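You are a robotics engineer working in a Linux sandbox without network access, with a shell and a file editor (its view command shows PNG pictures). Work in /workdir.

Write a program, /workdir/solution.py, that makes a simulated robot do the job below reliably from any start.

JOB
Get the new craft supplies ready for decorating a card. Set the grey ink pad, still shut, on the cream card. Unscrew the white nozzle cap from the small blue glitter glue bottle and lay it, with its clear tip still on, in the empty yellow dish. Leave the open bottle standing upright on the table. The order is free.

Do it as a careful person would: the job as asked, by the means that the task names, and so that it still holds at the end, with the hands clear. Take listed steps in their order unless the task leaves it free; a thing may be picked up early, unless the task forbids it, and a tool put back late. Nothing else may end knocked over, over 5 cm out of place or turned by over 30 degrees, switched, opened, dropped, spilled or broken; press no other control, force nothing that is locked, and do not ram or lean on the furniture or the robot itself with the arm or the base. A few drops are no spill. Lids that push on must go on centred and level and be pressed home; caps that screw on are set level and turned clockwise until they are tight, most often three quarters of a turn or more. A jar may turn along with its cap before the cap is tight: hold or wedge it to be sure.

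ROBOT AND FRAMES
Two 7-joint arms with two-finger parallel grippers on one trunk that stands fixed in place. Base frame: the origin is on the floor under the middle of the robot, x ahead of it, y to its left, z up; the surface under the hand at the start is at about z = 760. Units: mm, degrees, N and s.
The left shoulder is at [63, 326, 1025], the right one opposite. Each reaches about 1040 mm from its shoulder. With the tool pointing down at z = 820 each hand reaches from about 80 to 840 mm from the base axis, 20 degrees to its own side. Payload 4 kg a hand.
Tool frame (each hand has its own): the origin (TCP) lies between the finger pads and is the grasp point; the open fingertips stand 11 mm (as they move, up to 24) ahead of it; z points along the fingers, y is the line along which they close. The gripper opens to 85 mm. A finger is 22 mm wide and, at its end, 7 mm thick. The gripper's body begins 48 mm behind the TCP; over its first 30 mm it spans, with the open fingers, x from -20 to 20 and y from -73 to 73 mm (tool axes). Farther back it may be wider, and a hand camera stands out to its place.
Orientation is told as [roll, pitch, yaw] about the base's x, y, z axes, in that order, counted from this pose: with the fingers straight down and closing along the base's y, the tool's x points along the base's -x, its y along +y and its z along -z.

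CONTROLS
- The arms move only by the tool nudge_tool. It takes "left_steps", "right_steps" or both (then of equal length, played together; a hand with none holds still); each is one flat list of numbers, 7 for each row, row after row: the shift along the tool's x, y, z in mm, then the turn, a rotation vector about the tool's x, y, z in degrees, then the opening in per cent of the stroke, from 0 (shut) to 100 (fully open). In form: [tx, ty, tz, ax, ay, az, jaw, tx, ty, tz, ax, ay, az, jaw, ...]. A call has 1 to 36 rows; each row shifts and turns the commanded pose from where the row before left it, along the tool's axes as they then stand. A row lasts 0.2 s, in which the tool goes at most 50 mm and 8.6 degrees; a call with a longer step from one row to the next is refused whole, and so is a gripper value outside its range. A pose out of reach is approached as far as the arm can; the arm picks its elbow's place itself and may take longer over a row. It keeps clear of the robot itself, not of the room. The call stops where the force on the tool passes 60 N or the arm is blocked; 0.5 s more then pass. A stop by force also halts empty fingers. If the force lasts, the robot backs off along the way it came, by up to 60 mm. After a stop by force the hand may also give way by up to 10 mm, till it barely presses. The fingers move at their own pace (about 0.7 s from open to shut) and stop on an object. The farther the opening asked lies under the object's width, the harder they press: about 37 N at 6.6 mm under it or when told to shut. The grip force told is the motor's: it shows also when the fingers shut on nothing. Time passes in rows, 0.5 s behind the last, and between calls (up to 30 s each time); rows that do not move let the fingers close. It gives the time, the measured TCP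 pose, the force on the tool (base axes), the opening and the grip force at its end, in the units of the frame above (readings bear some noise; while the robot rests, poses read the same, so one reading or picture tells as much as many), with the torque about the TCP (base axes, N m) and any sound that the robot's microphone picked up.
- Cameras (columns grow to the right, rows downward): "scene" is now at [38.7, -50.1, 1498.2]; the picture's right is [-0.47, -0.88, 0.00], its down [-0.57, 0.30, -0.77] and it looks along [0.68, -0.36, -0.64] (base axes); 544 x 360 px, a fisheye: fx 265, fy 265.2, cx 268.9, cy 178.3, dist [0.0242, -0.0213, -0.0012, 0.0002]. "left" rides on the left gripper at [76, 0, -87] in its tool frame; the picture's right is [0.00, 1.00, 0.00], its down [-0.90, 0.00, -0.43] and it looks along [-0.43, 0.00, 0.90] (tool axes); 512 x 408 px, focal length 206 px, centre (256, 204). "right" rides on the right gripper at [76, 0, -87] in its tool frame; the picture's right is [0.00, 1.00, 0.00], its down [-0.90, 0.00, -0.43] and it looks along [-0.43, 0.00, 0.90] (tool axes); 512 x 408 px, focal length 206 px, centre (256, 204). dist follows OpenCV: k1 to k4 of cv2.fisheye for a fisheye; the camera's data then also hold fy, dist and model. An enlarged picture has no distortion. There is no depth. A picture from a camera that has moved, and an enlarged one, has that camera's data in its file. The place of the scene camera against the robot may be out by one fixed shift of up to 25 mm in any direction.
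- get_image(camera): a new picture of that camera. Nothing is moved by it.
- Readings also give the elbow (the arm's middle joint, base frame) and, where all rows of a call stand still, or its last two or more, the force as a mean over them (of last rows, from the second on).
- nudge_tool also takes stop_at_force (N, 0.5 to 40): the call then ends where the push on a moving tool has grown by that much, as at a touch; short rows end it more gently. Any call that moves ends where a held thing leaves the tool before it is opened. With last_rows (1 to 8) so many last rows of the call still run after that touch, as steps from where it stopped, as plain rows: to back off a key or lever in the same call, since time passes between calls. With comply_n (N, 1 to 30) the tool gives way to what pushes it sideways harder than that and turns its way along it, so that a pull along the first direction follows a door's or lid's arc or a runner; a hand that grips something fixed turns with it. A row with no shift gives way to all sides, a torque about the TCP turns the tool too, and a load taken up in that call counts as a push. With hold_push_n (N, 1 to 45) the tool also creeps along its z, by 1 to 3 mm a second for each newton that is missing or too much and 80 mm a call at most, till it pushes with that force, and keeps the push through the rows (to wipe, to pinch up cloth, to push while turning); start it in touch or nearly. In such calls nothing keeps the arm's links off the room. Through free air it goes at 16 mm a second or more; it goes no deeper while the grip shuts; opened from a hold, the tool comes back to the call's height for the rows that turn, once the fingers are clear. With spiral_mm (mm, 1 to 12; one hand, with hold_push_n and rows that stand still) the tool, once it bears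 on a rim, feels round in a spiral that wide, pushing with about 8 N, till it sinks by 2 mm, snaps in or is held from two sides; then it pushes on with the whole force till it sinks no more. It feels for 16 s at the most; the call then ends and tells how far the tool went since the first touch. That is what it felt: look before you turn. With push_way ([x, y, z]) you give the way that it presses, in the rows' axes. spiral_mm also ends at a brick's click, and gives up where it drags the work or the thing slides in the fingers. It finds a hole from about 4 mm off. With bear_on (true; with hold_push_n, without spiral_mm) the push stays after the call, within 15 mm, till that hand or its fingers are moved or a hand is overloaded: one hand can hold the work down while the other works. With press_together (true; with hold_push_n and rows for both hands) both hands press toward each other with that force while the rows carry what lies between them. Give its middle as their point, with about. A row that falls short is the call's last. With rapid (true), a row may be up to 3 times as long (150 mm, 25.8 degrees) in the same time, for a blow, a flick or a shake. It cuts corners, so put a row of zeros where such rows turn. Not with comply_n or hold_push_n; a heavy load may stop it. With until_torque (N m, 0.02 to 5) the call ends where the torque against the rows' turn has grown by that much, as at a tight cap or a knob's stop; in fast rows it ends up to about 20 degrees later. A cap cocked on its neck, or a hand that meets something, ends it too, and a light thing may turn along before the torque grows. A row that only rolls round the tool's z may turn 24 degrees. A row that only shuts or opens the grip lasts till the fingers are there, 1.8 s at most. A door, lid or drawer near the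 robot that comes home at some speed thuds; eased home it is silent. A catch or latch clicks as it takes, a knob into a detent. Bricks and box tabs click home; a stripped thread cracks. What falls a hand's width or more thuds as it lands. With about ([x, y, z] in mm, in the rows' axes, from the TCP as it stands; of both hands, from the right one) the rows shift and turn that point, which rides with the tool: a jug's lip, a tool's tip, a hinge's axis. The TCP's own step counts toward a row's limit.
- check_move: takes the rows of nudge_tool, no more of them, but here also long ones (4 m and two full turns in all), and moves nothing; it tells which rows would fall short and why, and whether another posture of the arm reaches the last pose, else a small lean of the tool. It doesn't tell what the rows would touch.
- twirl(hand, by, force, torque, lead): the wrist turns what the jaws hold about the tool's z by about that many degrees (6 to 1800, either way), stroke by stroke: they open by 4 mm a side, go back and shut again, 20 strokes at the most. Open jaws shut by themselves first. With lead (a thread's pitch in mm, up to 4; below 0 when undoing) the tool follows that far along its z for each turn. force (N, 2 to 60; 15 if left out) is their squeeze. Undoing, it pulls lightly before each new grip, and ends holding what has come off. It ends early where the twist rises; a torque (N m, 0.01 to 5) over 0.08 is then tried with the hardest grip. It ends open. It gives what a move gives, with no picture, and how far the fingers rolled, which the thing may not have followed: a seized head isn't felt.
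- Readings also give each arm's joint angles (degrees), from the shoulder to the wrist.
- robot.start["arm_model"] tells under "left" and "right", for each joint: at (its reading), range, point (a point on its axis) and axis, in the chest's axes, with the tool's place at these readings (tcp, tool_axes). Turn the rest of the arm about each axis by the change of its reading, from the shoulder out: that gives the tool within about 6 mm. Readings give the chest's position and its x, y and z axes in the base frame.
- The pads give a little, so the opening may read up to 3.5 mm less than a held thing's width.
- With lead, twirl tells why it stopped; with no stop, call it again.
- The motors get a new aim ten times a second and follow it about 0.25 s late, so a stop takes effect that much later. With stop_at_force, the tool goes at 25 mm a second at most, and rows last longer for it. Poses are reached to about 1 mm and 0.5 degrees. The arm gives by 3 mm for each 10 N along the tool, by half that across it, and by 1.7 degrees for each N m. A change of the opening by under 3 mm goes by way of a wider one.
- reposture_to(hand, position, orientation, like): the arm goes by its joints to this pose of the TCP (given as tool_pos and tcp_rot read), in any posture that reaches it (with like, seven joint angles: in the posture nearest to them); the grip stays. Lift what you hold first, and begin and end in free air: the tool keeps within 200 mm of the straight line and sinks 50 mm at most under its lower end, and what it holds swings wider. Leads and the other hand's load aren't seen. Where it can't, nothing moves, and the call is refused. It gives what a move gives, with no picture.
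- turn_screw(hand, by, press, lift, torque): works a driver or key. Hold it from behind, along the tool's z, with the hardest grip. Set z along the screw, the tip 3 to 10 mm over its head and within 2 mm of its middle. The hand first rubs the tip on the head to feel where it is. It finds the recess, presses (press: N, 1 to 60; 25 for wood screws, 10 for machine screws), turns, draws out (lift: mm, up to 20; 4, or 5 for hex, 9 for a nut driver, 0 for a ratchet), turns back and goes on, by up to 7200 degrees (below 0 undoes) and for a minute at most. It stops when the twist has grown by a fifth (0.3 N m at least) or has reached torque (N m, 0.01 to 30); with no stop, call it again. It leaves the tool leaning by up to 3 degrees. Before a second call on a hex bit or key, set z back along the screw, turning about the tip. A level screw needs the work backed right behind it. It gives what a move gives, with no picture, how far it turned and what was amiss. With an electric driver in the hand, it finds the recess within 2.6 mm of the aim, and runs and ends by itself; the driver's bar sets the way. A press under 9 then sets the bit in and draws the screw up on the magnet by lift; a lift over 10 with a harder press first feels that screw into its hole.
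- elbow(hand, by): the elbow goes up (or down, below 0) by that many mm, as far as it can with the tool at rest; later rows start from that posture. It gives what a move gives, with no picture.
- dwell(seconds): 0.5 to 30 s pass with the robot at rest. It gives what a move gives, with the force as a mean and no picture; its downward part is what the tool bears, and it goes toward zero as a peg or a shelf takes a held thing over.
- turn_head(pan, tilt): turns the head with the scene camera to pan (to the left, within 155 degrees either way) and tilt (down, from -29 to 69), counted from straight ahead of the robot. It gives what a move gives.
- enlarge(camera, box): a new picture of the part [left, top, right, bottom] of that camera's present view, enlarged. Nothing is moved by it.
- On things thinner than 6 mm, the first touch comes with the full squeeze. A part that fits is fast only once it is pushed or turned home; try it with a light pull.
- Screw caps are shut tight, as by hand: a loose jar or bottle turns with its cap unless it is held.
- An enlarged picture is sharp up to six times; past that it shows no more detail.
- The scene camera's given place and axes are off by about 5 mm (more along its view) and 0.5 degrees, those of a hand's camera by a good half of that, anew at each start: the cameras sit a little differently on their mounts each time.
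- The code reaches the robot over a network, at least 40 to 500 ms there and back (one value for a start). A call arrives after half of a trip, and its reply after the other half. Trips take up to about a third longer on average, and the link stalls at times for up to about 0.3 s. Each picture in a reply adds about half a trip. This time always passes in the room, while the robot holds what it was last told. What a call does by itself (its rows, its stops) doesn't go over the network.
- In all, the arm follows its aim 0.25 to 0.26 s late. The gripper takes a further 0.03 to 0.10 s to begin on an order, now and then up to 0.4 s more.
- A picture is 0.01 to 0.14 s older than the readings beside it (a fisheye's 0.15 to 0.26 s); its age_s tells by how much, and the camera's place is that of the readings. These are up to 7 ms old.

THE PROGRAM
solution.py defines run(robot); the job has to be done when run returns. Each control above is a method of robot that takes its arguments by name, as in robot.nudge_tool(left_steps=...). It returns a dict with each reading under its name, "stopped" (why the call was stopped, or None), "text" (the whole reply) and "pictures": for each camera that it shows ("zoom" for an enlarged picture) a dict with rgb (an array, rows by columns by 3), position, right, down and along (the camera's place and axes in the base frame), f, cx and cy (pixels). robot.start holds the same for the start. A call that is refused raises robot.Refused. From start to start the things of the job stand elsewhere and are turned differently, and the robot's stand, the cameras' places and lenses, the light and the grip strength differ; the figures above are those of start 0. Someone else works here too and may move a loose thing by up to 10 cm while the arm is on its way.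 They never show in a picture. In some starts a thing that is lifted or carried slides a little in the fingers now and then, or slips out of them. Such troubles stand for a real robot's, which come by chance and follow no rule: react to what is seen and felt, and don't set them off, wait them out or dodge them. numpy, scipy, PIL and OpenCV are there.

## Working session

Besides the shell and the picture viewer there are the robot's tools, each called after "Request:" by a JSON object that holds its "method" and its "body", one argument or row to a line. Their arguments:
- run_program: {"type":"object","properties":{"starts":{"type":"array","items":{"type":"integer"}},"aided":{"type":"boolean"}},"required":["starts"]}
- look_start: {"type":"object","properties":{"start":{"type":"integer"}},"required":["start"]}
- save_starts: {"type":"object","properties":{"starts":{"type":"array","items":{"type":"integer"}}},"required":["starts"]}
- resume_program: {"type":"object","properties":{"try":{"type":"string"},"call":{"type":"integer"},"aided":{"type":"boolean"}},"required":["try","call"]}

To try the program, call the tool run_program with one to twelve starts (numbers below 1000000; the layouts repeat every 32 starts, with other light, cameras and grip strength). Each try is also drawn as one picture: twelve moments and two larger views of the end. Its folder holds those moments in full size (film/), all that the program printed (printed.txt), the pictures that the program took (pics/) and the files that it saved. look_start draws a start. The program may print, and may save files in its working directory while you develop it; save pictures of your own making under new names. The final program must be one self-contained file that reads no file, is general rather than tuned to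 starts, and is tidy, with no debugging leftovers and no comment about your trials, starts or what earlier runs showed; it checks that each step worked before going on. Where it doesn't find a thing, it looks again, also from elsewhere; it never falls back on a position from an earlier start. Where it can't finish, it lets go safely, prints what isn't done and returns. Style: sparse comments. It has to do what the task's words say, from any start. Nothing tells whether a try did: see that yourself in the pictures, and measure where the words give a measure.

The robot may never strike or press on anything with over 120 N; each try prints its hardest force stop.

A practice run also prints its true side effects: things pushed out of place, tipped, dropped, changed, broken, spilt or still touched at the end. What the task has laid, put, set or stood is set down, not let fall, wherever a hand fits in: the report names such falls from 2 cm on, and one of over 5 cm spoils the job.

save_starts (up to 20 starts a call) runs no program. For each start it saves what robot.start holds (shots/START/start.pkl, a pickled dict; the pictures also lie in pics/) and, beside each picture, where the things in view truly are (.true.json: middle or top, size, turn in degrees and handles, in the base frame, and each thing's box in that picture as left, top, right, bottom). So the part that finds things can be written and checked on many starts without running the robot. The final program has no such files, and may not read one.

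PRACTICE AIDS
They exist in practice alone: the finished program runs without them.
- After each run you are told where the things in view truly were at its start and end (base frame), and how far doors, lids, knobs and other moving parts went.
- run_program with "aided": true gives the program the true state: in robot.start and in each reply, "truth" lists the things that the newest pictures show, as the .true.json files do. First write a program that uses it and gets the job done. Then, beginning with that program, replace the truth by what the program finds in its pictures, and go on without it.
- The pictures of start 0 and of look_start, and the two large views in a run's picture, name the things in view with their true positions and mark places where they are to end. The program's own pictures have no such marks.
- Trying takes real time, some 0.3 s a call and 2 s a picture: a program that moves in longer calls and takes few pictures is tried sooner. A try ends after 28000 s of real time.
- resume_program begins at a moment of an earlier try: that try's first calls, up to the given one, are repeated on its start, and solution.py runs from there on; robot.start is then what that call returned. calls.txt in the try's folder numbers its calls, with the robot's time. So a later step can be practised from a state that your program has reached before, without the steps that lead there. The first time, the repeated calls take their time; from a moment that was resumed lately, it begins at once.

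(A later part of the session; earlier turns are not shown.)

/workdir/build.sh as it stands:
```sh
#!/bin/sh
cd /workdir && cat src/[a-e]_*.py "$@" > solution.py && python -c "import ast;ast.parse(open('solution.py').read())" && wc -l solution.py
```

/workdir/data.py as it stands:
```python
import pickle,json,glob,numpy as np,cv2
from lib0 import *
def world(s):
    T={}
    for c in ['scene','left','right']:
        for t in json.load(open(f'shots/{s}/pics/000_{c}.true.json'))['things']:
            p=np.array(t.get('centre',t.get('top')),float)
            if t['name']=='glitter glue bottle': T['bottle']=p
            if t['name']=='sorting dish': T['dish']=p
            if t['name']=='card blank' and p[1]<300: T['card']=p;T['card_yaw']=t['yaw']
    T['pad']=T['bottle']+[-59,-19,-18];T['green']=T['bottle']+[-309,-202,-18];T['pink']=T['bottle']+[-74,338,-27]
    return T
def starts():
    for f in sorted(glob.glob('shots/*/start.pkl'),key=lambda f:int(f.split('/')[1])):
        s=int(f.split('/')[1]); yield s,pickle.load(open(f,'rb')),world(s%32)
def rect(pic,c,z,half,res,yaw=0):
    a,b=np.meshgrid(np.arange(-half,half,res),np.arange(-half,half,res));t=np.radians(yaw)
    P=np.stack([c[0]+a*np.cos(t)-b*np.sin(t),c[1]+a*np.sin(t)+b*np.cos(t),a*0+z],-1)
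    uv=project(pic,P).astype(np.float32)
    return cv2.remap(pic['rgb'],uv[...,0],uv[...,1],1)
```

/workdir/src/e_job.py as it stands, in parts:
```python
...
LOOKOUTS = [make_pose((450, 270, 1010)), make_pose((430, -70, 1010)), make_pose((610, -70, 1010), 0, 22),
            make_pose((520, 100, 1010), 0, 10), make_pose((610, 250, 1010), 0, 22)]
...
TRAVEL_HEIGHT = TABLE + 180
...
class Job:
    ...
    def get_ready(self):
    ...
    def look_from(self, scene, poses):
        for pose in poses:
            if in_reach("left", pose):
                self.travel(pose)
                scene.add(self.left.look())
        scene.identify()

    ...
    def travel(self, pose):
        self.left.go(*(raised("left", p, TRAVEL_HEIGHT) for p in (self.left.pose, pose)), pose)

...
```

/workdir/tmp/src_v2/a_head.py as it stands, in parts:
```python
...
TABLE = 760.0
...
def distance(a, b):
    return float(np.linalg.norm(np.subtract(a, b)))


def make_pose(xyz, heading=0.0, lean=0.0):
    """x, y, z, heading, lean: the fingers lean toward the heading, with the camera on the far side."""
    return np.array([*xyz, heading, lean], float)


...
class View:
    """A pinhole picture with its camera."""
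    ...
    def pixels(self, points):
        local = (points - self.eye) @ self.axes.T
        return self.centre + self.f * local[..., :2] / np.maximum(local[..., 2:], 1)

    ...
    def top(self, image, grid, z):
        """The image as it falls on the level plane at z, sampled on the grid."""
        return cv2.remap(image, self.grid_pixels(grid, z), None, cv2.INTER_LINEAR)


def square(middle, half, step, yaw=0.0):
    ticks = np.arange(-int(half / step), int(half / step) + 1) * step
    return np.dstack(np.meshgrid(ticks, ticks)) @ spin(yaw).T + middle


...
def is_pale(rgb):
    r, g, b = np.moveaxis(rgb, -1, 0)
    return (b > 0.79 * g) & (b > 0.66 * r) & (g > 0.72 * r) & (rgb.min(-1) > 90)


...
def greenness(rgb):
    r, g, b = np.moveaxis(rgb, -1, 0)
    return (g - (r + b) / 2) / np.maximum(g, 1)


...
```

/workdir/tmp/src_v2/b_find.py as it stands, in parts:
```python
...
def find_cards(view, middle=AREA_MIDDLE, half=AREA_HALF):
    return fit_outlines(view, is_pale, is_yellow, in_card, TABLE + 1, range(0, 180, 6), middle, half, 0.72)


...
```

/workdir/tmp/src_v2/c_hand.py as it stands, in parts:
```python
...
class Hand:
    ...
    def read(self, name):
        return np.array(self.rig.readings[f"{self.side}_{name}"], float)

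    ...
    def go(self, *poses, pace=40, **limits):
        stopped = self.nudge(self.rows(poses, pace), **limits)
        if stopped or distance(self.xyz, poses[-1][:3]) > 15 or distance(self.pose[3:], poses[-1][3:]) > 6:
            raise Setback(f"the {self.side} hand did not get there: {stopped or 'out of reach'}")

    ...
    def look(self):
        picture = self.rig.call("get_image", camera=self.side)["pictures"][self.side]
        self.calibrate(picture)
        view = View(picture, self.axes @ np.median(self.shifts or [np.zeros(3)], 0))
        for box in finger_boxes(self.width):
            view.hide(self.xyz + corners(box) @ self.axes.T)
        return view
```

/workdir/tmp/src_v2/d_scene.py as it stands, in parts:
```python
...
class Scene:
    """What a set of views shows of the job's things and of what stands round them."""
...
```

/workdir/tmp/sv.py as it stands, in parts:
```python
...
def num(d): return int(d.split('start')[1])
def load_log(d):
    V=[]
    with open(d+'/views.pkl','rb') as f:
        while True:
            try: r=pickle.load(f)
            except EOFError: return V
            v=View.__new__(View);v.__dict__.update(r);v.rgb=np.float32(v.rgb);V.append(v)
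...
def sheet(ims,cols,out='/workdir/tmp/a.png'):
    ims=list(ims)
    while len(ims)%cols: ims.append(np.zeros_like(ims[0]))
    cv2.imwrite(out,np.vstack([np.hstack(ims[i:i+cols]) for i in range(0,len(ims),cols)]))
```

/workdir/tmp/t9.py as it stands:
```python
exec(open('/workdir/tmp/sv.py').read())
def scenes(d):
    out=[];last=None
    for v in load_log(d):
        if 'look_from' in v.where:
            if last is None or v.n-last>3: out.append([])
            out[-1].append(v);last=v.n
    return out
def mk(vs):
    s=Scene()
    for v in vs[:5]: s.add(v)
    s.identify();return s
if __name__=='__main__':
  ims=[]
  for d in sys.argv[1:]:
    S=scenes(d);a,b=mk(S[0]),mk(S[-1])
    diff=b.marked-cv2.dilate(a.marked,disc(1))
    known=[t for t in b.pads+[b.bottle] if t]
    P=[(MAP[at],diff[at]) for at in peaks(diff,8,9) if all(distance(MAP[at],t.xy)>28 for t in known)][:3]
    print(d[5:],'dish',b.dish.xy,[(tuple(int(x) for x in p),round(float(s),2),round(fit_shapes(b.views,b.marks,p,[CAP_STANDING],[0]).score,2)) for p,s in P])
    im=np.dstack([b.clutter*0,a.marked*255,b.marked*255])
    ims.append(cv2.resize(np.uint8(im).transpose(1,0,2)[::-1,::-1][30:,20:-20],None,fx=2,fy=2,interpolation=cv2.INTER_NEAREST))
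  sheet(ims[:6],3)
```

```bash
cd /workdir && cat tmp/sv.py; cat > tmp/t15.py <<'EOF'
exec(open('/workdir/tmp/t9.py').read().split("if __name__")[0])
S=scenes('runs/017_start40')
for vs in S[:2]:
    for v in vs:
        print(v.n,[(c.xy.astype(int).tolist(),round(float(c.score),2),round(float(c.tint),3)) for c in find_cards(v)])
    print()
sheet([np.uint8(v.rgb) for v in S[0]],3)
EOF
python tmp/t15.py
```

```text
import sys;sys.path.insert(0,'/workdir')
from data import *
import glob,os,json,time
exec(''.join(open(f).read() for f in sorted(glob.glob('/workdir/src/[a-d]_*.py'))))
np.set_printoptions(precision=1,suppress=True,linewidth=200)
def load_views(d):
    V=[]
    for r in pickle.load(open(d+'/views.pkl','rb')):
        v=View.__new__(View);v.__dict__.update(r);v.rgb=np.float32(v.rgb);V.append(v)
    return V
RUNS=sorted(glob.glob('/workdir/runs/010_*'),key=lambda d:int(d.split('start')[1]))
def num(d): return int(d.split('start')[1])
def load_log(d):
    V=[]
    with open(d+'/views.pkl','rb') as f:
        while True:
            try: r=pickle.load(f)
            except EOFError: return V
            v=View.__new__(View);v.__dict__.update(r);v.rgb=np.float32(v.rgb);V.append(v)
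def crop(v,P,half,size=256):
    u=v.pixels(np.array(P,float));h=half*v.f/((np.array(P)-v.eye)@v.axes[2])
    g=np.linspace(-h,h,size);x,y=np.meshgrid(g+u[0],g+u[1])
    return np.uint8(np.clip(cv2.remap(v.rgb,np.float32(x),np.float32(y),cv2.INTER_CUBIC),0,255))[...,::-1]
def sheet(ims,cols,out='/workdir/tmp/a.png'):
    ims=list(ims)
    while len(ims)%cols: ims.append(np.zeros_like(ims[0]))
    cv2.imwrite(out,np.vstack([np.hstack(ims[i:i+cols]) for i in range(0,len(ims),cols)]))
6 [([484, -14], 0.91, -0.0)]
8 [([484, -8], 0.91, -0.0)]
10 [([480, -10], 0.87, 0.0), ([892, 12], 0.72, -0.02)]
12 [([482, -10], 0.91, -0.001), ([714, 392], 0.9, -0.001)]
14 [([716, 390], 0.95, -0.001), ([890, 0], 0.75, -0.045), ([484, -10], 0.42, -0.001)]

40 [([482, -12], 0.93, -0.0)]
42 [([482, -10], 0.93, -0.0)]
44 [([482, -10], 0.94, -0.0), ([892, 10], 0.72, -0.015)]
46 [([482, -10], 0.93, -0.001), ([714, 390], 0.89, -0.074)]
48 [([716, 390], 0.95, -0.051), ([890, 0], 0.74, -0.046), ([484, -10], 0.43, -0.0)]
```

View /workdir/tmp/a.png

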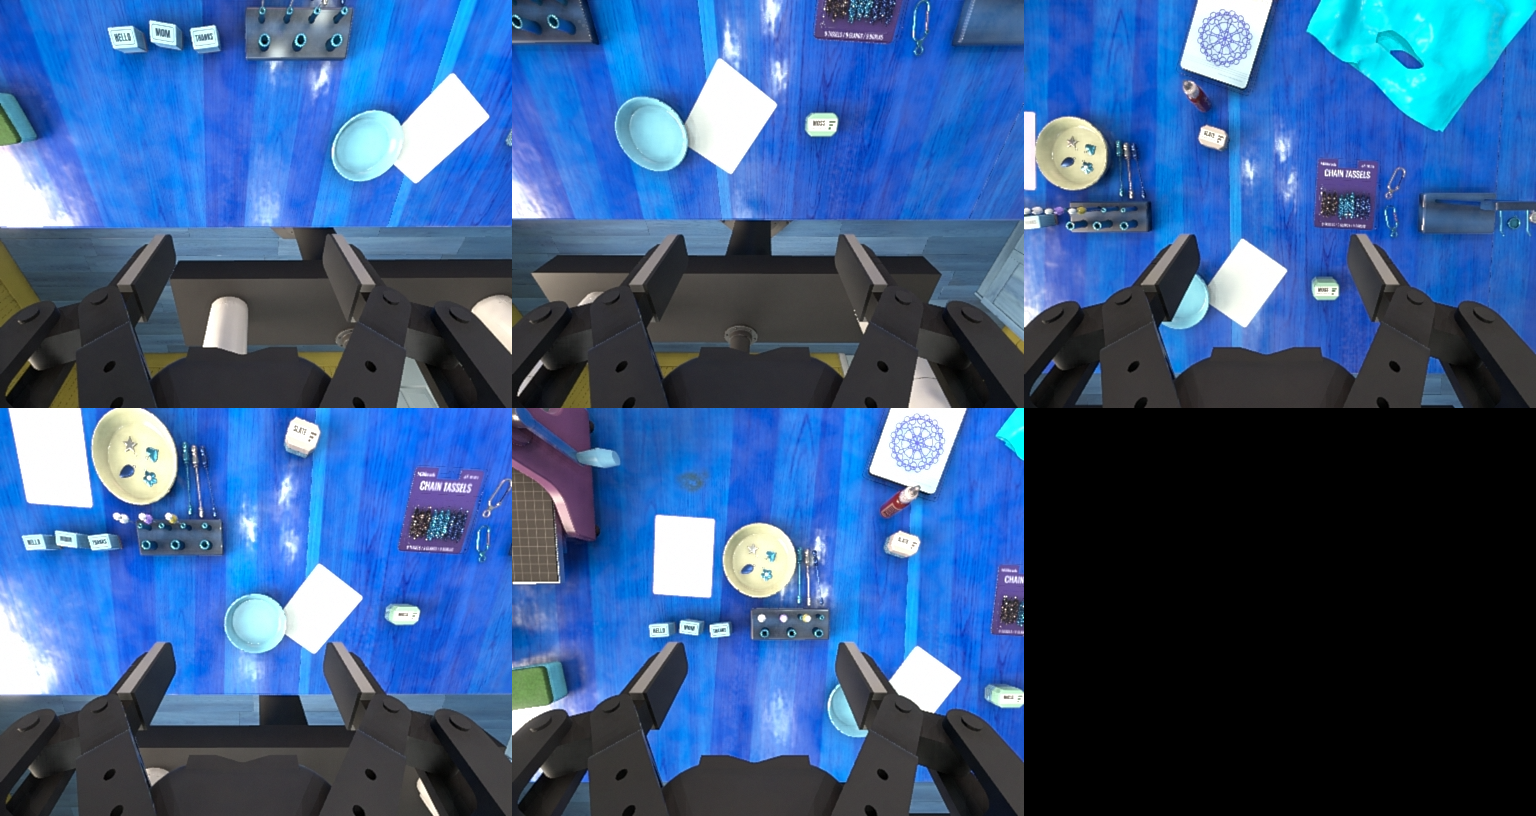

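```bash
cd /workdir && ls runs | tail -45 | tr '\n' ' '; echo; grep -l "views=[6-9]" runs/*/dev.txt; for f in $(grep -l "views=[6-9]" runs/*/dev.txt); do echo $f; grep SCENE $f | head -2| cut -c1-260; done
```

```text
013_start19 013_start20 013_start21 013_start23 013_start24 013_start25 014_start7 015_start26 015_start27 016_start23 016_start29 016_start33 016_start38 016_start56 016_start7 017_start38 017_start40 017_start41 017_start42 017_start43 018_start41 018_start42 018_start43 018_start44 019_start41 019_start42 019_start44 019_start45 020_start32 020_start34 020_start35 020_start36 020_start37 020_start39 020_start46 020_start47 020_start48 020_start49 020_start50 020_start51 021_start52 021_start53 021_start54 021_start55 021_start57 
runs/016_start29/dev.txt
runs/019_start45/dev.txt
runs/016_start29/dev.txt
SCENE pad=('681.0,-17.5', 252, 2.96, -0.003) card=('566.0,-68.0', 12, 5.24, -0.001) dish=('388.0,-76.0', 0, 3.09, 0.087) bottle=('740.0,1.3', 0, 1.62, 0.0) cap=None tipped_pad=None capped=True views=7
SCENE pad=('567.2,-69.5', 252, 3.31, -0.012) card=('566.0,-70.0', 12, 4.3, -0.0) dish=('387.0,-76.0', 0, 2.22, 0.089) bottle=('739.5,0.4', 0, 1.2, 0.0) cap=None tipped_pad=None capped=True views=5
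runs/019_start45/dev.txt
SCENE pad=('732.5,83.5', 252, 2.28, -0.014) card=('571.0,36.0', 150, 5.42, -0.001) dish=('428.0,56.0', 0, 3.82, 0.053) bottle=('791.9,102.9', 0, 1.25, 0.0) cap=None tipped_pad=None capped=True views=7
SCENE pad=None card=('572.0,36.0', 150, 4.46, -0.001) dish=('428.0,58.0', 0, 3.36, 0.081) bottle=('790.9,103.0', 0, 1.33, 0.0) cap=None tipped_pad=('505.0,154.0', 10, 0.86, 0.0) capped=True views=5
```

```bash
cd /workdir && cat > tmp/t15.py <<'EOF'
exec(open('/workdir/tmp/t9.py').read().split("if __name__")[0])
ims=[]
def col(v,c):
    rgb=v.top(v.rgb,square(c.xy,35,2,c.yaw),TABLE).reshape(-1,3);return np.median(rgb,0).astype(int).tolist()
for d in ('016_start29','019_start45'):
    for v in scenes('runs/'+d)[0]:
        print(d,v.n,v.eye.round(),[(c.xy.astype(int).tolist(),round(float(c.score),2),round(float(c.tint),3),col(v,c)) for c in find_cards(v)])
    ims+=[np.uint8(v.rgb)[...,::-1] for v in scenes('runs/'+d)[0][5:]]
V=[v for v in load_log('runs/017_start40') if 'deliver' in v.where][:4]
for v in V:
    print(v.n,v.eye.round(),[(c.xy.astype(int).tolist(),round(float(c.score),2),round(float(c.tint),3),col(v,c)) for c in find_cards(v)])
ims+=[np.uint8(v.rgb)[...,::-1] for v in V[::2]]
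sheet(ims,3)
EOF
python tmp/t15.py
```

```text
016_start29 6 [ 528.  273. 1093.] [([566, -70], 0.55, -0.0, [254, 254, 254]), ([666, 338], 0.31, -0.0, [0, 0, 0])]
016_start29 8 [ 507.  -69. 1094.] [([566, -68], 0.94, -0.0, [254, 254, 254])]
016_start29 10 [ 652.  -66. 1115.] [([566, -68], 0.94, -0.001, [254, 254, 254]), ([838, -42], 0.74, -0.028, [252, 226, 203]), ([666, 338], 0.72, -0.001, [254, 254, 254])]
016_start29 12 [ 581.  103. 1105.] [([666, 340], 0.95, -0.001, [254, 254, 254]), ([566, -70], 0.94, -0.0, [254, 254, 254]), ([378, 498], 0.37, -0.0, [254, 254, 254])]
016_start29 14 [ 654.  252. 1116.] [([666, 340], 0.95, -0.001, [254, 254, 254]), ([564, -70], 0.93, -0.0, [254, 254, 254])]
016_start29 16 [ 567.  -68. 1009.] [([566, -68], 0.94, -0.0, [254, 254, 254])]
016_start29 18 [ 669.  342. 1010.] [([666, 340], 0.95, -0.001, [254, 254, 254])]
019_start45 6 [ 529.  268. 1101.] [([574, 32], 0.93, -0.0, [254, 254, 254])]
019_start45 8 [ 510.  -70. 1101.] [([572, 38], 0.92, -0.001, [254, 254, 254])]
019_start45 10 [ 649.  -69. 1123.] [([570, 36], 0.83, -0.001, [254, 254, 254])]
019_start45 12 [ 583.   98. 1112.] [([570, 36], 0.94, -0.001, [254, 254, 254]), ([716, 442], 0.75, -0.0, [254, 254, 254])]
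019_start45 14 [ 649.  249. 1120.] [([716, 440], 0.94, -0.013, [254, 251, 251]), ([572, 34], 0.87, -0.001, [254, 254, 254])]
019_start45 16 [ 575.   34. 1011.] [([570, 36], 0.94, -0.0, [254, 254, 254])]
019_start45 18 [ 721.  441. 1015.] [([716, 440], 0.95, -0.023, [254, 247, 247])]
27 [714. 387. 920.] [([716, 390], 0.89, -0.001, [254, 254, 254]), ([704, 252], 0.68, 0.084, [196, 242, 242])]
29 [766. 368. 913.] [([714, 390], 0.73, -0.05, [215, 222, 229]), ([696, 244], 0.69, 0.044, [215, 254, 254])]
31 [717. 383. 914.] [([716, 390], 0.86, -0.003, [254, 254, 254]), ([702, 254], 0.69, 0.079, [198, 245, 246])]
33 [765. 369. 916.] [([714, 390], 0.74, -0.054, [221, 228, 235])]
```

View /workdir/tmp/a.png

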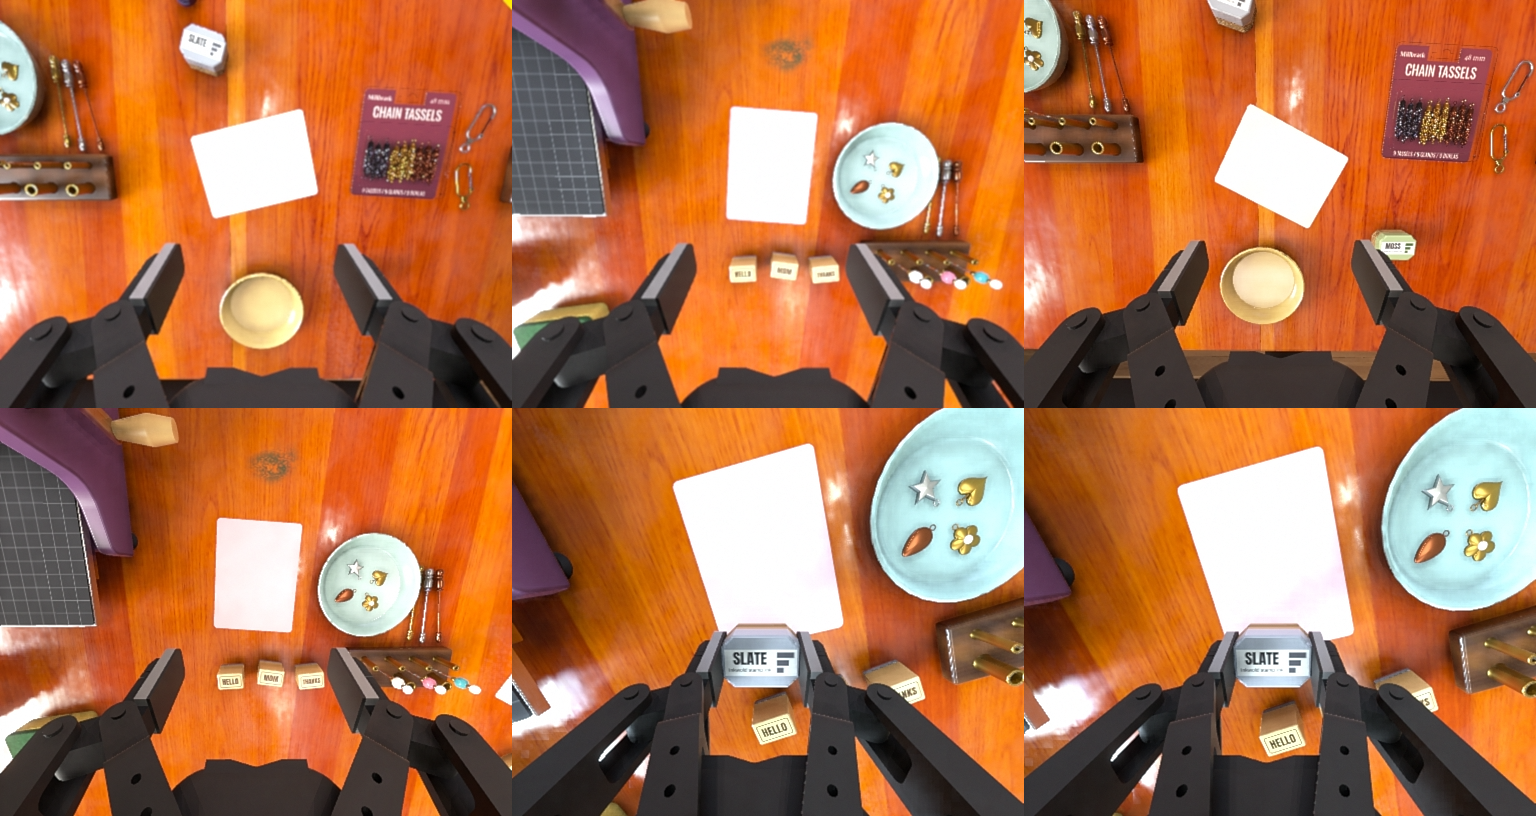

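```bash
cd /workdir && cat > tmp/t16.py <<'EOF'
exec(open('/workdir/tmp/t9.py').read().split("if __name__")[0])
ims=[cv2.imread('runs/%s/pics/000_scene.png'%d) for d in ('016_start29','017_start40','019_start45','020_start32')]
sheet(ims,2)
EOF
python tmp/t16.py; cat data.py | head -50; ls shots | wc -l; cat runs/017_start40/pics/000_scene.json
```

```text
import pickle,json,glob,numpy as np,cv2
from lib0 import *
def world(s):
    T={}
    for c in ['scene','left','right']:
        for t in json.load(open(f'shots/{s}/pics/000_{c}.true.json'))['things']:
            p=np.array(t.get('centre',t.get('top')),float)
            if t['name']=='glitter glue bottle': T['bottle']=p
            if t['name']=='sorting dish': T['dish']=p
            if t['name']=='card blank' and p[1]<300: T['card']=p;T['card_yaw']=t['yaw']
    T['pad']=T['bottle']+[-59,-19,-18];T['green']=T['bottle']+[-309,-202,-18];T['pink']=T['bottle']+[-74,338,-27]
    return T
def starts():
    for f in sorted(glob.glob('shots/*/start.pkl'),key=lambda f:int(f.split('/')[1])):
        s=int(f.split('/')[1]); yield s,pickle.load(open(f,'rb')),world(s%32)
def rect(pic,c,z,half,res,yaw=0):
    a,b=np.meshgrid(np.arange(-half,half,res),np.arange(-half,half,res));t=np.radians(yaw)
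    P=np.stack([c[0]+a*np.cos(t)-b*np.sin(t),c[1]+a*np.sin(t)+b*np.cos(t),a*0+z],-1)
    uv=project(pic,P).astype(np.float32)
    return cv2.remap(pic['rgb'],uv[...,0],uv[...,1],1)
32
{"position": [37.5, -10.8, 1478.5], "right": [-0.115, -0.9934, 0.0], "down": [-0.771, 0.0893, -0.6305], "along": [0.6263, -0.0725, -0.7762], "f": 265.0, "cx": 268.9, "cy": 178.3, "fy": 265.2, "dist": [0.0242, -0.0213, -0.0012, 0.0002], "model": "fisheye", "age_s": 0.192}
```

View /workdir/tmp/a.png

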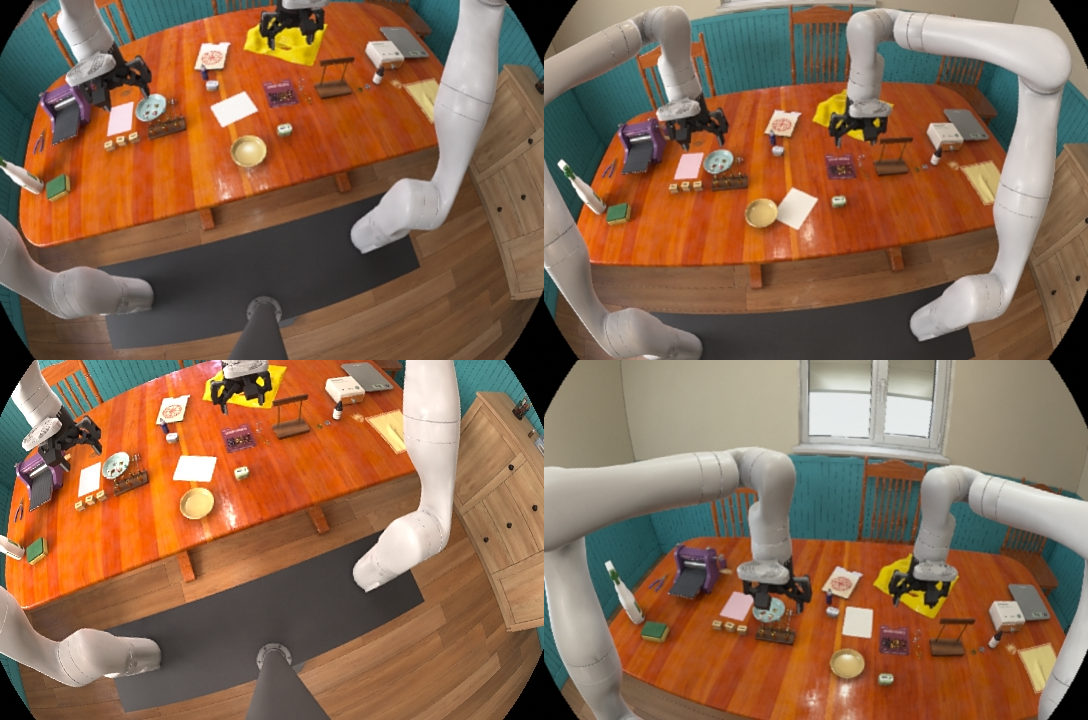

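```bash
cd /workdir && cat > tmp/exp4.py <<'EOF'

def run(robot):
    job = Job(robot); job.get_ready(); job.travel(LOOKOUTS[0])
    scene = Scene(); job.look_from(scene, LOOKOUTS)
    left = job.left
    def stats(v, c):
        rgb = v.top(v.rgb, square(c.xy, 40, 1, c.yaw), TABLE)[v.top(v.seen, square(c.xy, 40, 1, c.yaw), TABLE) > 0]
        rgb = rgb[is_pale(rgb)]
        un = rgb[rgb[:, 1] < 245]
        return "n %d med %s unsat %d %s %.3f" % (len(rgb), np.median(rgb, 0), len(un), np.median(un, 0) if len(un) else None, np.median(greenness(un)) if len(un) else 0)
    for c in scene.cards:
        print("card", c.xy, round(c.tint, 3), round(c.score, 2))
        if c.xy[0] > 800: continue
        job.travel(make_pose((*c.xy - (50, 0), TRAVEL_HEIGHT - 30), 0, 15))
        v = left.look(); print("  close", stats(v, c))
        u = v.pixels(np.append(c.xy, TABLE))
        z = robot.enlarge(camera="left", box=[int(u[0] - 40), int(u[1] - 40), int(u[0] + 40), int(u[1] + 40)])["pictures"]["zoom"]
        print("  zoom", stats(View(z), c))
        for h in (60, 28):
            left.go(make_pose((*c.xy, TABLE + h), 0, 0), pace=20)
            print("  low", h, stats(left.look(), c))
    job.travel(LOOKOUTS[0])
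EOF
./build.sh tmp/dev.py tmp/exp4.py
```

```text
1290 solution.py
```

Request:
{"method": "run_program", "body": {
  "starts": [29,40,45],
  "aided": true
}}

```text
start 29: the program ran to its end; ended at 69 s after 28 calls; force stops 0; side effects: none; picture: runs/022_start29/film.png
truly, at the start (base frame, mm): ink pad middle [680.0, -17.0, 769.0], turned -108.0 degrees; card blank middle [566.0, -68.0, 760.0], turned 14.0 degrees; glitter glue bottle middle [739.0, 2.0, 787.0], turned -32.0 degrees; sorting dish top [387.0, -76.0, 764.0], turned -24.0 degrees; beaded stick pin middle [568.0, 177.0, 812.0], turned -90.0 degrees; beaded stick pin middle [568.0, 147.0, 812.0], turned -90.0 degrees; beaded stick pin middle [568.0, 207.0, 812.0], turned -90.0 degrees; ink pad lid middle [430.0, -200.0, 777.0], turned -90.0 degrees; ink pad middle [430.0, -200.0, 769.0], turned -90.0 degrees; tassel pack lid middle [572.0, -237.0, 769.0], turned to -0.0 degrees (shut 0.0, open 168.0); tassel chain middle [553.0, -272.0, 764.0], turned to 0.0 degrees (shut 0.0, open 75.0); tassel chain middle [575.0, -264.0, 764.0], turned to 0.0 degrees (shut 0.0, open 75.0); tassel pack middle [590.0, -236.0, 762.0], turned -93.0 degrees; bag clasp middle [549.0, -315.0, 761.0], turned -78.0 degrees; stick pin stand middle [552.0, 162.0, 780.0], turned -90.0 degrees; rubber stamp middle [545.0, 275.0, 774.0], turned -84.0 degrees
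truly, at the end (base frame, mm): ink pad middle [680.0, -17.0, 769.0], turned -108.0 degrees; card blank middle [566.0, -68.0, 760.0], turned 14.0 degrees; glitter glue bottle middle [739.0, 2.0, 787.0], turned -32.0 degrees; sorting dish top [387.0, -76.0, 764.0], turned -24.0 degrees; rubber stamp middle [545.0, 275.0, 774.0], turned -84.0 degrees; rubber stamp middle [549.0, 323.0, 774.0], turned -98.0 degrees; charm stand middle [558.0, -420.0, 826.0], turned -90.0 degrees; bag clasp middle [614.0, -322.0, 761.0], turned -115.0 degrees; rubber stamp middle [545.0, 371.0, 774.0], turned -87.0 degrees; stick pin stand middle [552.0, 162.0, 780.0], turned -90.0 degrees; tassel chain middle [577.0, -246.0, 764.0], turned to 0.0 degrees (shut 0.0, open 75.0); tassel pack lid middle [572.0, -237.0, 769.0], turned to -0.0 degrees (shut 0.0, open 168.0); tassel pack middle [590.0, -236.0, 762.0], turned -93.0 degrees; leaf charm middle [644.0, 232.0, 765.0], turned -151.0 degrees; flower charm middle [637.0, 202.0, 766.0], turned -61.0 degrees; charm dish middle [655.0, 212.0, 770.0], turned -90.0 degrees
truly, parts that move: tassel pack lid turns from 0 (shut) to 168 (open) degrees: -0 at the start, -0 to -0 on the way, -0 at the end; tassel chain turns from 0 (shut) to 75 (open) degrees: 0 at the start, 0 to 0 on the way, 0 at the end; tassel chain turns from 0 (shut) to 75 (open) degrees: 0 at the start, 0 to 0 on the way, 0 at the end; clasp swivel turns from 0 (shut) to 360 (open) degrees: 0 at the start, 0 to 0 on the way, 0 at the end; tassel chain turns from 0 (shut) to 75 (open) degrees: 0 at the start, 0 to 0 on the way, 0 at the end; tassel chain turns from 0 (shut) to 75 (open) degrees: 0 at the start, 0 to 0 on the way, 0 at the end; tassel chain turns from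 0 (shut) to 75 (open) degrees: 0 at the start, 0 to 0 on the way, 0 at the end; tassel chain turns from 0 (shut) to 75 (open) degrees: 0 at the start, 0 to 0 on the way, 0 at the end
card [566. -70.] -0.001 4.33
  close n 6561 med [254.90234 254.89062 254.89062] unsat 0 None 0.000
  zoom n 6545 med [254.875   254.86523 251.39648] unsat 1 [206.73047 206.95898 200.81445] 0.015
  low 60 n 6561 med [254.8418  254.84375 254.83594] unsat 0 None 0.000
  low 28 n 6561 med [254.85059 254.8125  254.61914] unsat 181 [247.75    242.26562 231.42969] 0.011
card [666. 340.] -0.058 2.94
  close n 6561 med [254.8789  251.      254.87695] unsat 152 [254.96045 243.99805 254.01562] -0.043
  zoom n 6561 med [254.86523 228.      238.78906] unsat 6561 [254.86523 228.      238.78906] -0.082
  low 60 n 6561 med [254.8711  254.84375 254.86035] unsat 0 None 0.000
  low 28 n 6561 med [254.85059 248.53711 254.34375] unsat 2691 [254.82812 237.49219 248.08594] -0.058

start 40: the program ran to its end; ended at 59 s after 28 calls; force stops 0; side effects: none; picture: runs/022_start40/film.png
truly, at the start (base frame, mm): ink pad middle [730.0, 33.0, 769.0], turned -108.0 degrees; card blank middle [482.0, -9.0, 760.0], turned -126.0 degrees; glitter glue bottle middle [789.0, 52.0, 787.0], turned -32.0 degrees; sorting dish top [464.0, 97.0, 764.0], turned 47.0 degrees; ink pad lid middle [480.0, -150.0, 777.0], turned -90.0 degrees; ink pad middle [480.0, -150.0, 769.0], turned -90.0 degrees; beaded stick pin middle [618.0, 197.0, 812.0], turned -90.0 degrees; beaded stick pin middle [617.0, 227.0, 812.0], turned -90.0 degrees; beaded stick pin middle [618.0, 257.0, 812.0], turned -90.0 degrees; tassel chain middle [606.0, -213.0, 764.0], turned to 0.0 degrees (shut 0.0, open 75.0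); tassel pack lid middle [622.0, -187.0, 769.0], turned to -0.0 degrees (shut 0.0, open 168.0); tassel chain middle [626.0, -186.0, 764.0], turned to 0.0 degrees (shut 0.0, open 75.0); tassel chain middle [627.0, -195.0, 764.0], turned to 0.0 degrees (shut 0.0, open 75.0); tassel chain middle [621.0, -223.0, 764.0], turned to 0.0 degrees (shut 0.0, open 75.0); tassel chain middle [625.0, -214.0, 764.0], turned to 0.0 degrees (shut 0.0, open 75.0); bag clasp middle [599.0, -265.0, 761.0], turned -78.0 degrees
truly, at the end (base frame, mm): ink pad middle [730.0, 33.0, 769.0], turned -108.0 degrees; card blank middle [482.0, -9.0, 760.0], turned -126.0 degrees; glitter glue bottle middle [789.0, 52.0, 787.0], turned -32.0 degrees; sorting dish top [464.0, 97.0, 764.0], turned 47.0 degrees; charm stand middle [608.0, -370.0, 826.0], turned -90.0 degrees; rubber stamp middle [595.0, 325.0, 774.0], turned -84.0 degrees; bag clasp middle [664.0, -272.0, 761.0], turned -115.0 degrees; bag clasp middle [599.0, -265.0, 761.0], turned -78.0 degrees; resin bottle cap middle [615.0, -560.0, 833.0], turned -90.0 degrees; stick pin stand middle [602.0, 212.0, 780.0], turned -90.0 degrees; tassel chain middle [621.0, -223.0, 764.0], turned to 0.0 degrees (shut 0.0, open 75.0); rubber stamp middle [599.0, 373.0, 774.0], turned -98.0 degrees; tassel chain middle [603.0, -222.0, 764.0], turned to 0.0 degrees (shut 0.0, open 75.0); tassel chain middle [625.0, -214.0, 764.0], turned to 0.0 degrees (shut 0.0, open 75.0); sorting dish middle [464.0, 97.0, 771.0], turned 47.0 degrees; tassel chain middle [623.0, -204.0, 764.0], turned to 0.0 degrees (shut 0.0, open 75.0)
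truly, parts that move: tassel chain turns from 0 (shut) to 75 (open) degrees: 0 at the start, 0 to 0 on the way, 0 at the end; tassel pack lid turns from 0 (shut) to 168 (open) degrees: -0 at the start, -0 to -0 on the way, -0 at the end; tassel chain turns from 0 (shut) to 75 (open) degrees: 0 at the start, 0 to 0 on the way, 0 at the end; tassel chain turns from 0 (shut) to 75 (open) degrees: 0 at the start, 0 to 0 on the way, 0 at the end; tassel chain turns from 0 (shut) to 75 (open) degrees: 0 at the start, 0 to 0 on the way, 0 at the end; tassel chain turns from 0 (shut) to 75 (open) degrees: 0 at the start, 0 to 0 on the way, 0 at the end; clasp swivel turns from 0 (shut) to 360 (open) degrees: 0 at the start, 0 to 0 on the way, 0 at the end; tassel chain turns from 0 (shut) to 75 (open) degrees: 0 at the start, 0 to 0 on the way, 0 at the end
card [482. -10.] -0.001 4.16
  close n 6561 med [254.71094 254.7539  254.73047] unsat 696 [228.92969 236.1001  224.09668] 0.039
  zoom n 6360 med [228.125   236.49805 227.88965] unsat 5813 [227.32812 235.34375 226.60938] 0.036
  low 60 n 6561 med [254.70312 254.7539  254.70801] unsat 461 [229.61719 234.37695 220.58984] 0.039
  low 28 n 6536 med [252.08203 254.34375 253.78564] unsat 1865 [223.60156 229.99219 218.4375 ] 0.038
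card [890.   5.] -0.027 1.54
card [715. 391.] -0.033 1.85
  close n 6561 med [254.90332 254.78125 254.85352] unsat 0 None 0.000
  zoom n 6561 med [222.21875 197.03125 213.3125 ] unsat 6561 [222.21875 197.03125 213.3125 ] -0.106
  low 60 n 6561 med [254.87305 250.      254.84863] unsat 1154 [254.78467 242.6582  254.82422] -0.050
  low 28 n 6561 med [254.34082 236.11719 253.5    ] unsat 4696 [253.4541  231.4043  248.96387] -0.085

start 45: the program ran to its end; ended at 67 s after 28 calls; force stops 0; side effects: none; picture: runs/022_start45/film.png
truly, at the start (base frame, mm): ink pad middle [730.0, 83.0, 769.0], turned -108.0 degrees; card blank middle [569.0, 36.0, 760.0], turned -27.0 degrees; glitter glue bottle middle [789.0, 102.0, 787.0], turned -32.0 degrees; sorting dish top [426.0, 58.0, 764.0], turned 18.0 degrees; ink pad lid middle [480.0, -100.0, 777.0], turned -90.0 degrees; ink pad middle [480.0, -100.0, 769.0], turned -90.0 degrees; tassel chain middle [605.0, -154.0, 764.0], turned to 0.0 degrees (shut 0.0, open 75.0); tassel pack lid middle [622.0, -137.0, 769.0], turned to -0.0 degrees (shut 0.0, open 168.0); tassel chain middle [626.0, -136.0, 764.0], turned to 0.0 degrees (shut 0.0, open 75.0); tassel chain middle [627.0, -146.0, 764.0], turned to 0.0 degrees (shut 0.0, open 75.0); tassel chain middle [621.0, -173.0, 764.0], turned to 0.0 degrees (shut 0.0, open 75.0); tassel chain middle [627.0, -116.0, 764.0], turned to 0.0 degrees (shut 0.0, open 75.0); tassel chain middle [626.0, -107.0, 764.0], turned to 0.0 degrees (shut 0.0, open 75.0); tassel chain middle [629.0, -98.0, 764.0], turned to 0.0 degrees (shut 0.0, open 75.0); bag clasp middle [599.0, -215.0, 761.0], turned -78.0 degrees; tassel pack middle [640.0, -136.0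, 762.0], turned -93.0 degrees
truly, at the end (base frame, mm): ink pad middle [730.0, 83.0, 769.0], turned -108.0 degrees; card blank middle [569.0, 36.0, 760.0], turned -27.0 degrees; glitter glue bottle middle [789.0, 102.0, 787.0], turned -32.0 degrees; sorting dish top [426.0, 58.0, 764.0], turned 18.0 degrees; charm stand middle [608.0, -320.0, 826.0], turned -90.0 degrees; stick pin stand middle [602.0, 262.0, 780.0], turned -90.0 degrees; UV resin bottle middle [615.0, -510.0, 801.0], turned -90.0 degrees; rubber stamp middle [595.0, 375.0, 774.0], turned -84.0 degrees; bag clasp middle [664.0, -222.0, 761.0], turned -115.0 degrees; rubber stamp middle [599.0, 423.0, 774.0], turned -98.0 degrees; sorting dish middle [426.0, 58.0, 770.0], turned 18.0 degrees; flower charm middle [687.0, 302.0, 766.0], turned -61.0 degrees; rubber stamp middle [595.0, 471.0, 774.0], turned -87.0 degrees; tassel pack middle [640.0, -136.0, 762.0], turned -93.0 degrees; leaf charm middle [694.0, 332.0, 765.0], turned -151.0 degrees; charm dish middle [705.0, 312.0, 770.0], turned -90.0 degrees
truly, parts that move: tassel chain turns from 0 (shut) to 75 (open) degrees: 0 at the start, 0 to 0 on the way, 0 at the end; tassel pack lid turns from 0 (shut) to 168 (open) degrees: -0 at the start, -0 to -0 on the way, -0 at the end; tassel chain turns from 0 (shut) to 75 (open) degrees: 0 at the start, 0 to 0 on the way, 0 at the end; tassel chain turns from 0 (shut) to 75 (open) degrees: 0 at the start, 0 to 0 on the way, 0 at the end; tassel chain turns from 0 (shut) to 75 (open) degrees: 0 at the start, 0 to 0 on the way, 0 at the end; tassel chain turns from 0 (shut) to 75 (open) degrees: 0 at the start, 0 to 0 on the way, 0 at the end; tassel chain turns from 0 (shut) to 75 (open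) degrees: 0 at the start, 0 to 0 on the way, 0 at the end; tassel chain turns from 0 (shut) to 75 (open) degrees: 0 at the start, 0 to 0 on the way, 0 at the end
card [572.  36.] -0.001 4.45
  close n 6561 med [254.89258 254.875   252.5625 ] unsat 0 None 0.000
  zoom n 6405 med [254.87012 249.29688 228.61914] unsat 91 [254.59375 244.59473 224.     ] 0.022
  low 60 n 6561 med [254.87305 254.88379 253.17773] unsat 0 None 0.000
  low 28 n 6529 med [254.67188 250.88281 234.     ] unsat 1705 [252.19043 240.6875  220.34375] 0.017
card [716. 442.] -0.026 1.72
  close n 6561 med [254.90625 237.34375 236.8125 ] unsat 6435 [254.90234 237.20312 236.66504] -0.036
  zoom n 6561 med [254.33203 208.97363 207.46875] unsat 6561 [254.33203 208.97363 207.46875] -0.105
  low 60 n 6561 med [254.86328 250.36426 249.88281] unsat 1133 [254.79492 242.46094 241.27344] -0.023
  low 28 n 6561 med [254.28906 218.69629 218.     ] unsat 6561 [254.28906 218.69629 218.     ] -0.080
```

```bash
cd /workdir && nproc && cat > tmp/t17.py <<'EOF'
exec(open('/workdir/tmp/t9.py').read().split("if __name__")[0])
from multiprocessing import Pool
cv2.setNumThreads(1)
def one(d):
    try: S=scenes(d)
    except Exception as e: return d,None
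    out=[]
    W=world(num(d)%32)
    for vs in S[:2]:
        s=mk(vs)
        out.append(([('G' if distance(p.xy,W['green'][:2])<20 else 'p',round(float(p.score),2),round(float(p.tint),3)) for p in s.pads],
                    [('C' if distance(c.xy,W['card'][:2])<30 else 'P' if distance(c.xy,W['pink'][:2])<30 else 'x',round(float(c.score),1),round(float(c.tint),3)) for c in s.cards]))
    return d,out
D={num(d):d for d in sorted(glob.glob('runs/01[2-7]_*')+glob.glob('runs/020_*')) if os.path.exists(d+'/views.pkl')}
with Pool(4) as p: R=p.map(one,list(D.values()))
pickle.dump(R,open('tmp/t17.pkl','wb'))
for k,i in (('G',0),('p',0),('C',1),('P',1),('x',1)):
    a=np.array([t[1:] for d,o in R if o for s in o for t in s[i] if t[0]==k]);print(k,len(a),'score',np.percentile(a[:,0],[0,5,50,100]).tolist(),'tint',np.round(np.percentile(a[:,1],[0,5,50,95,100]),3).tolist())
for d,o in R:
    if o and any(len(s[0])!=2 or min([t[2] for t in s[0] if t[0]=='G']+[9])<0.09 for s in o): print(d,[s[0] for s in o])
EOF
time python tmp/t17.py
```

```text
2
G 78 score [1.46, 1.5355, 1.7, 3.5] tint [0.097, 0.115, 0.14, 0.162, 0.166]
p 78 score [1.57, 1.7585, 2.59, 4.58] tint [-0.044, -0.032, -0.01, 0.006, 0.012]
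C 78 score [1.7, 1.9, 4.1, 4.6] tint [-0.011, -0.004, 0.002, 0.022, 0.037]
P 78 score [1.8, 1.985, 2.55, 3.5] tint [-0.128, -0.114, -0.074, -0.025, -0.001]
x 5 score [1.5, 1.5, 1.5, 1.5] tint [-0.081, -0.076, -0.046, -0.035, -0.032]
real	7m31.747s
user	13m16.568s
sys	0m28.659s
```

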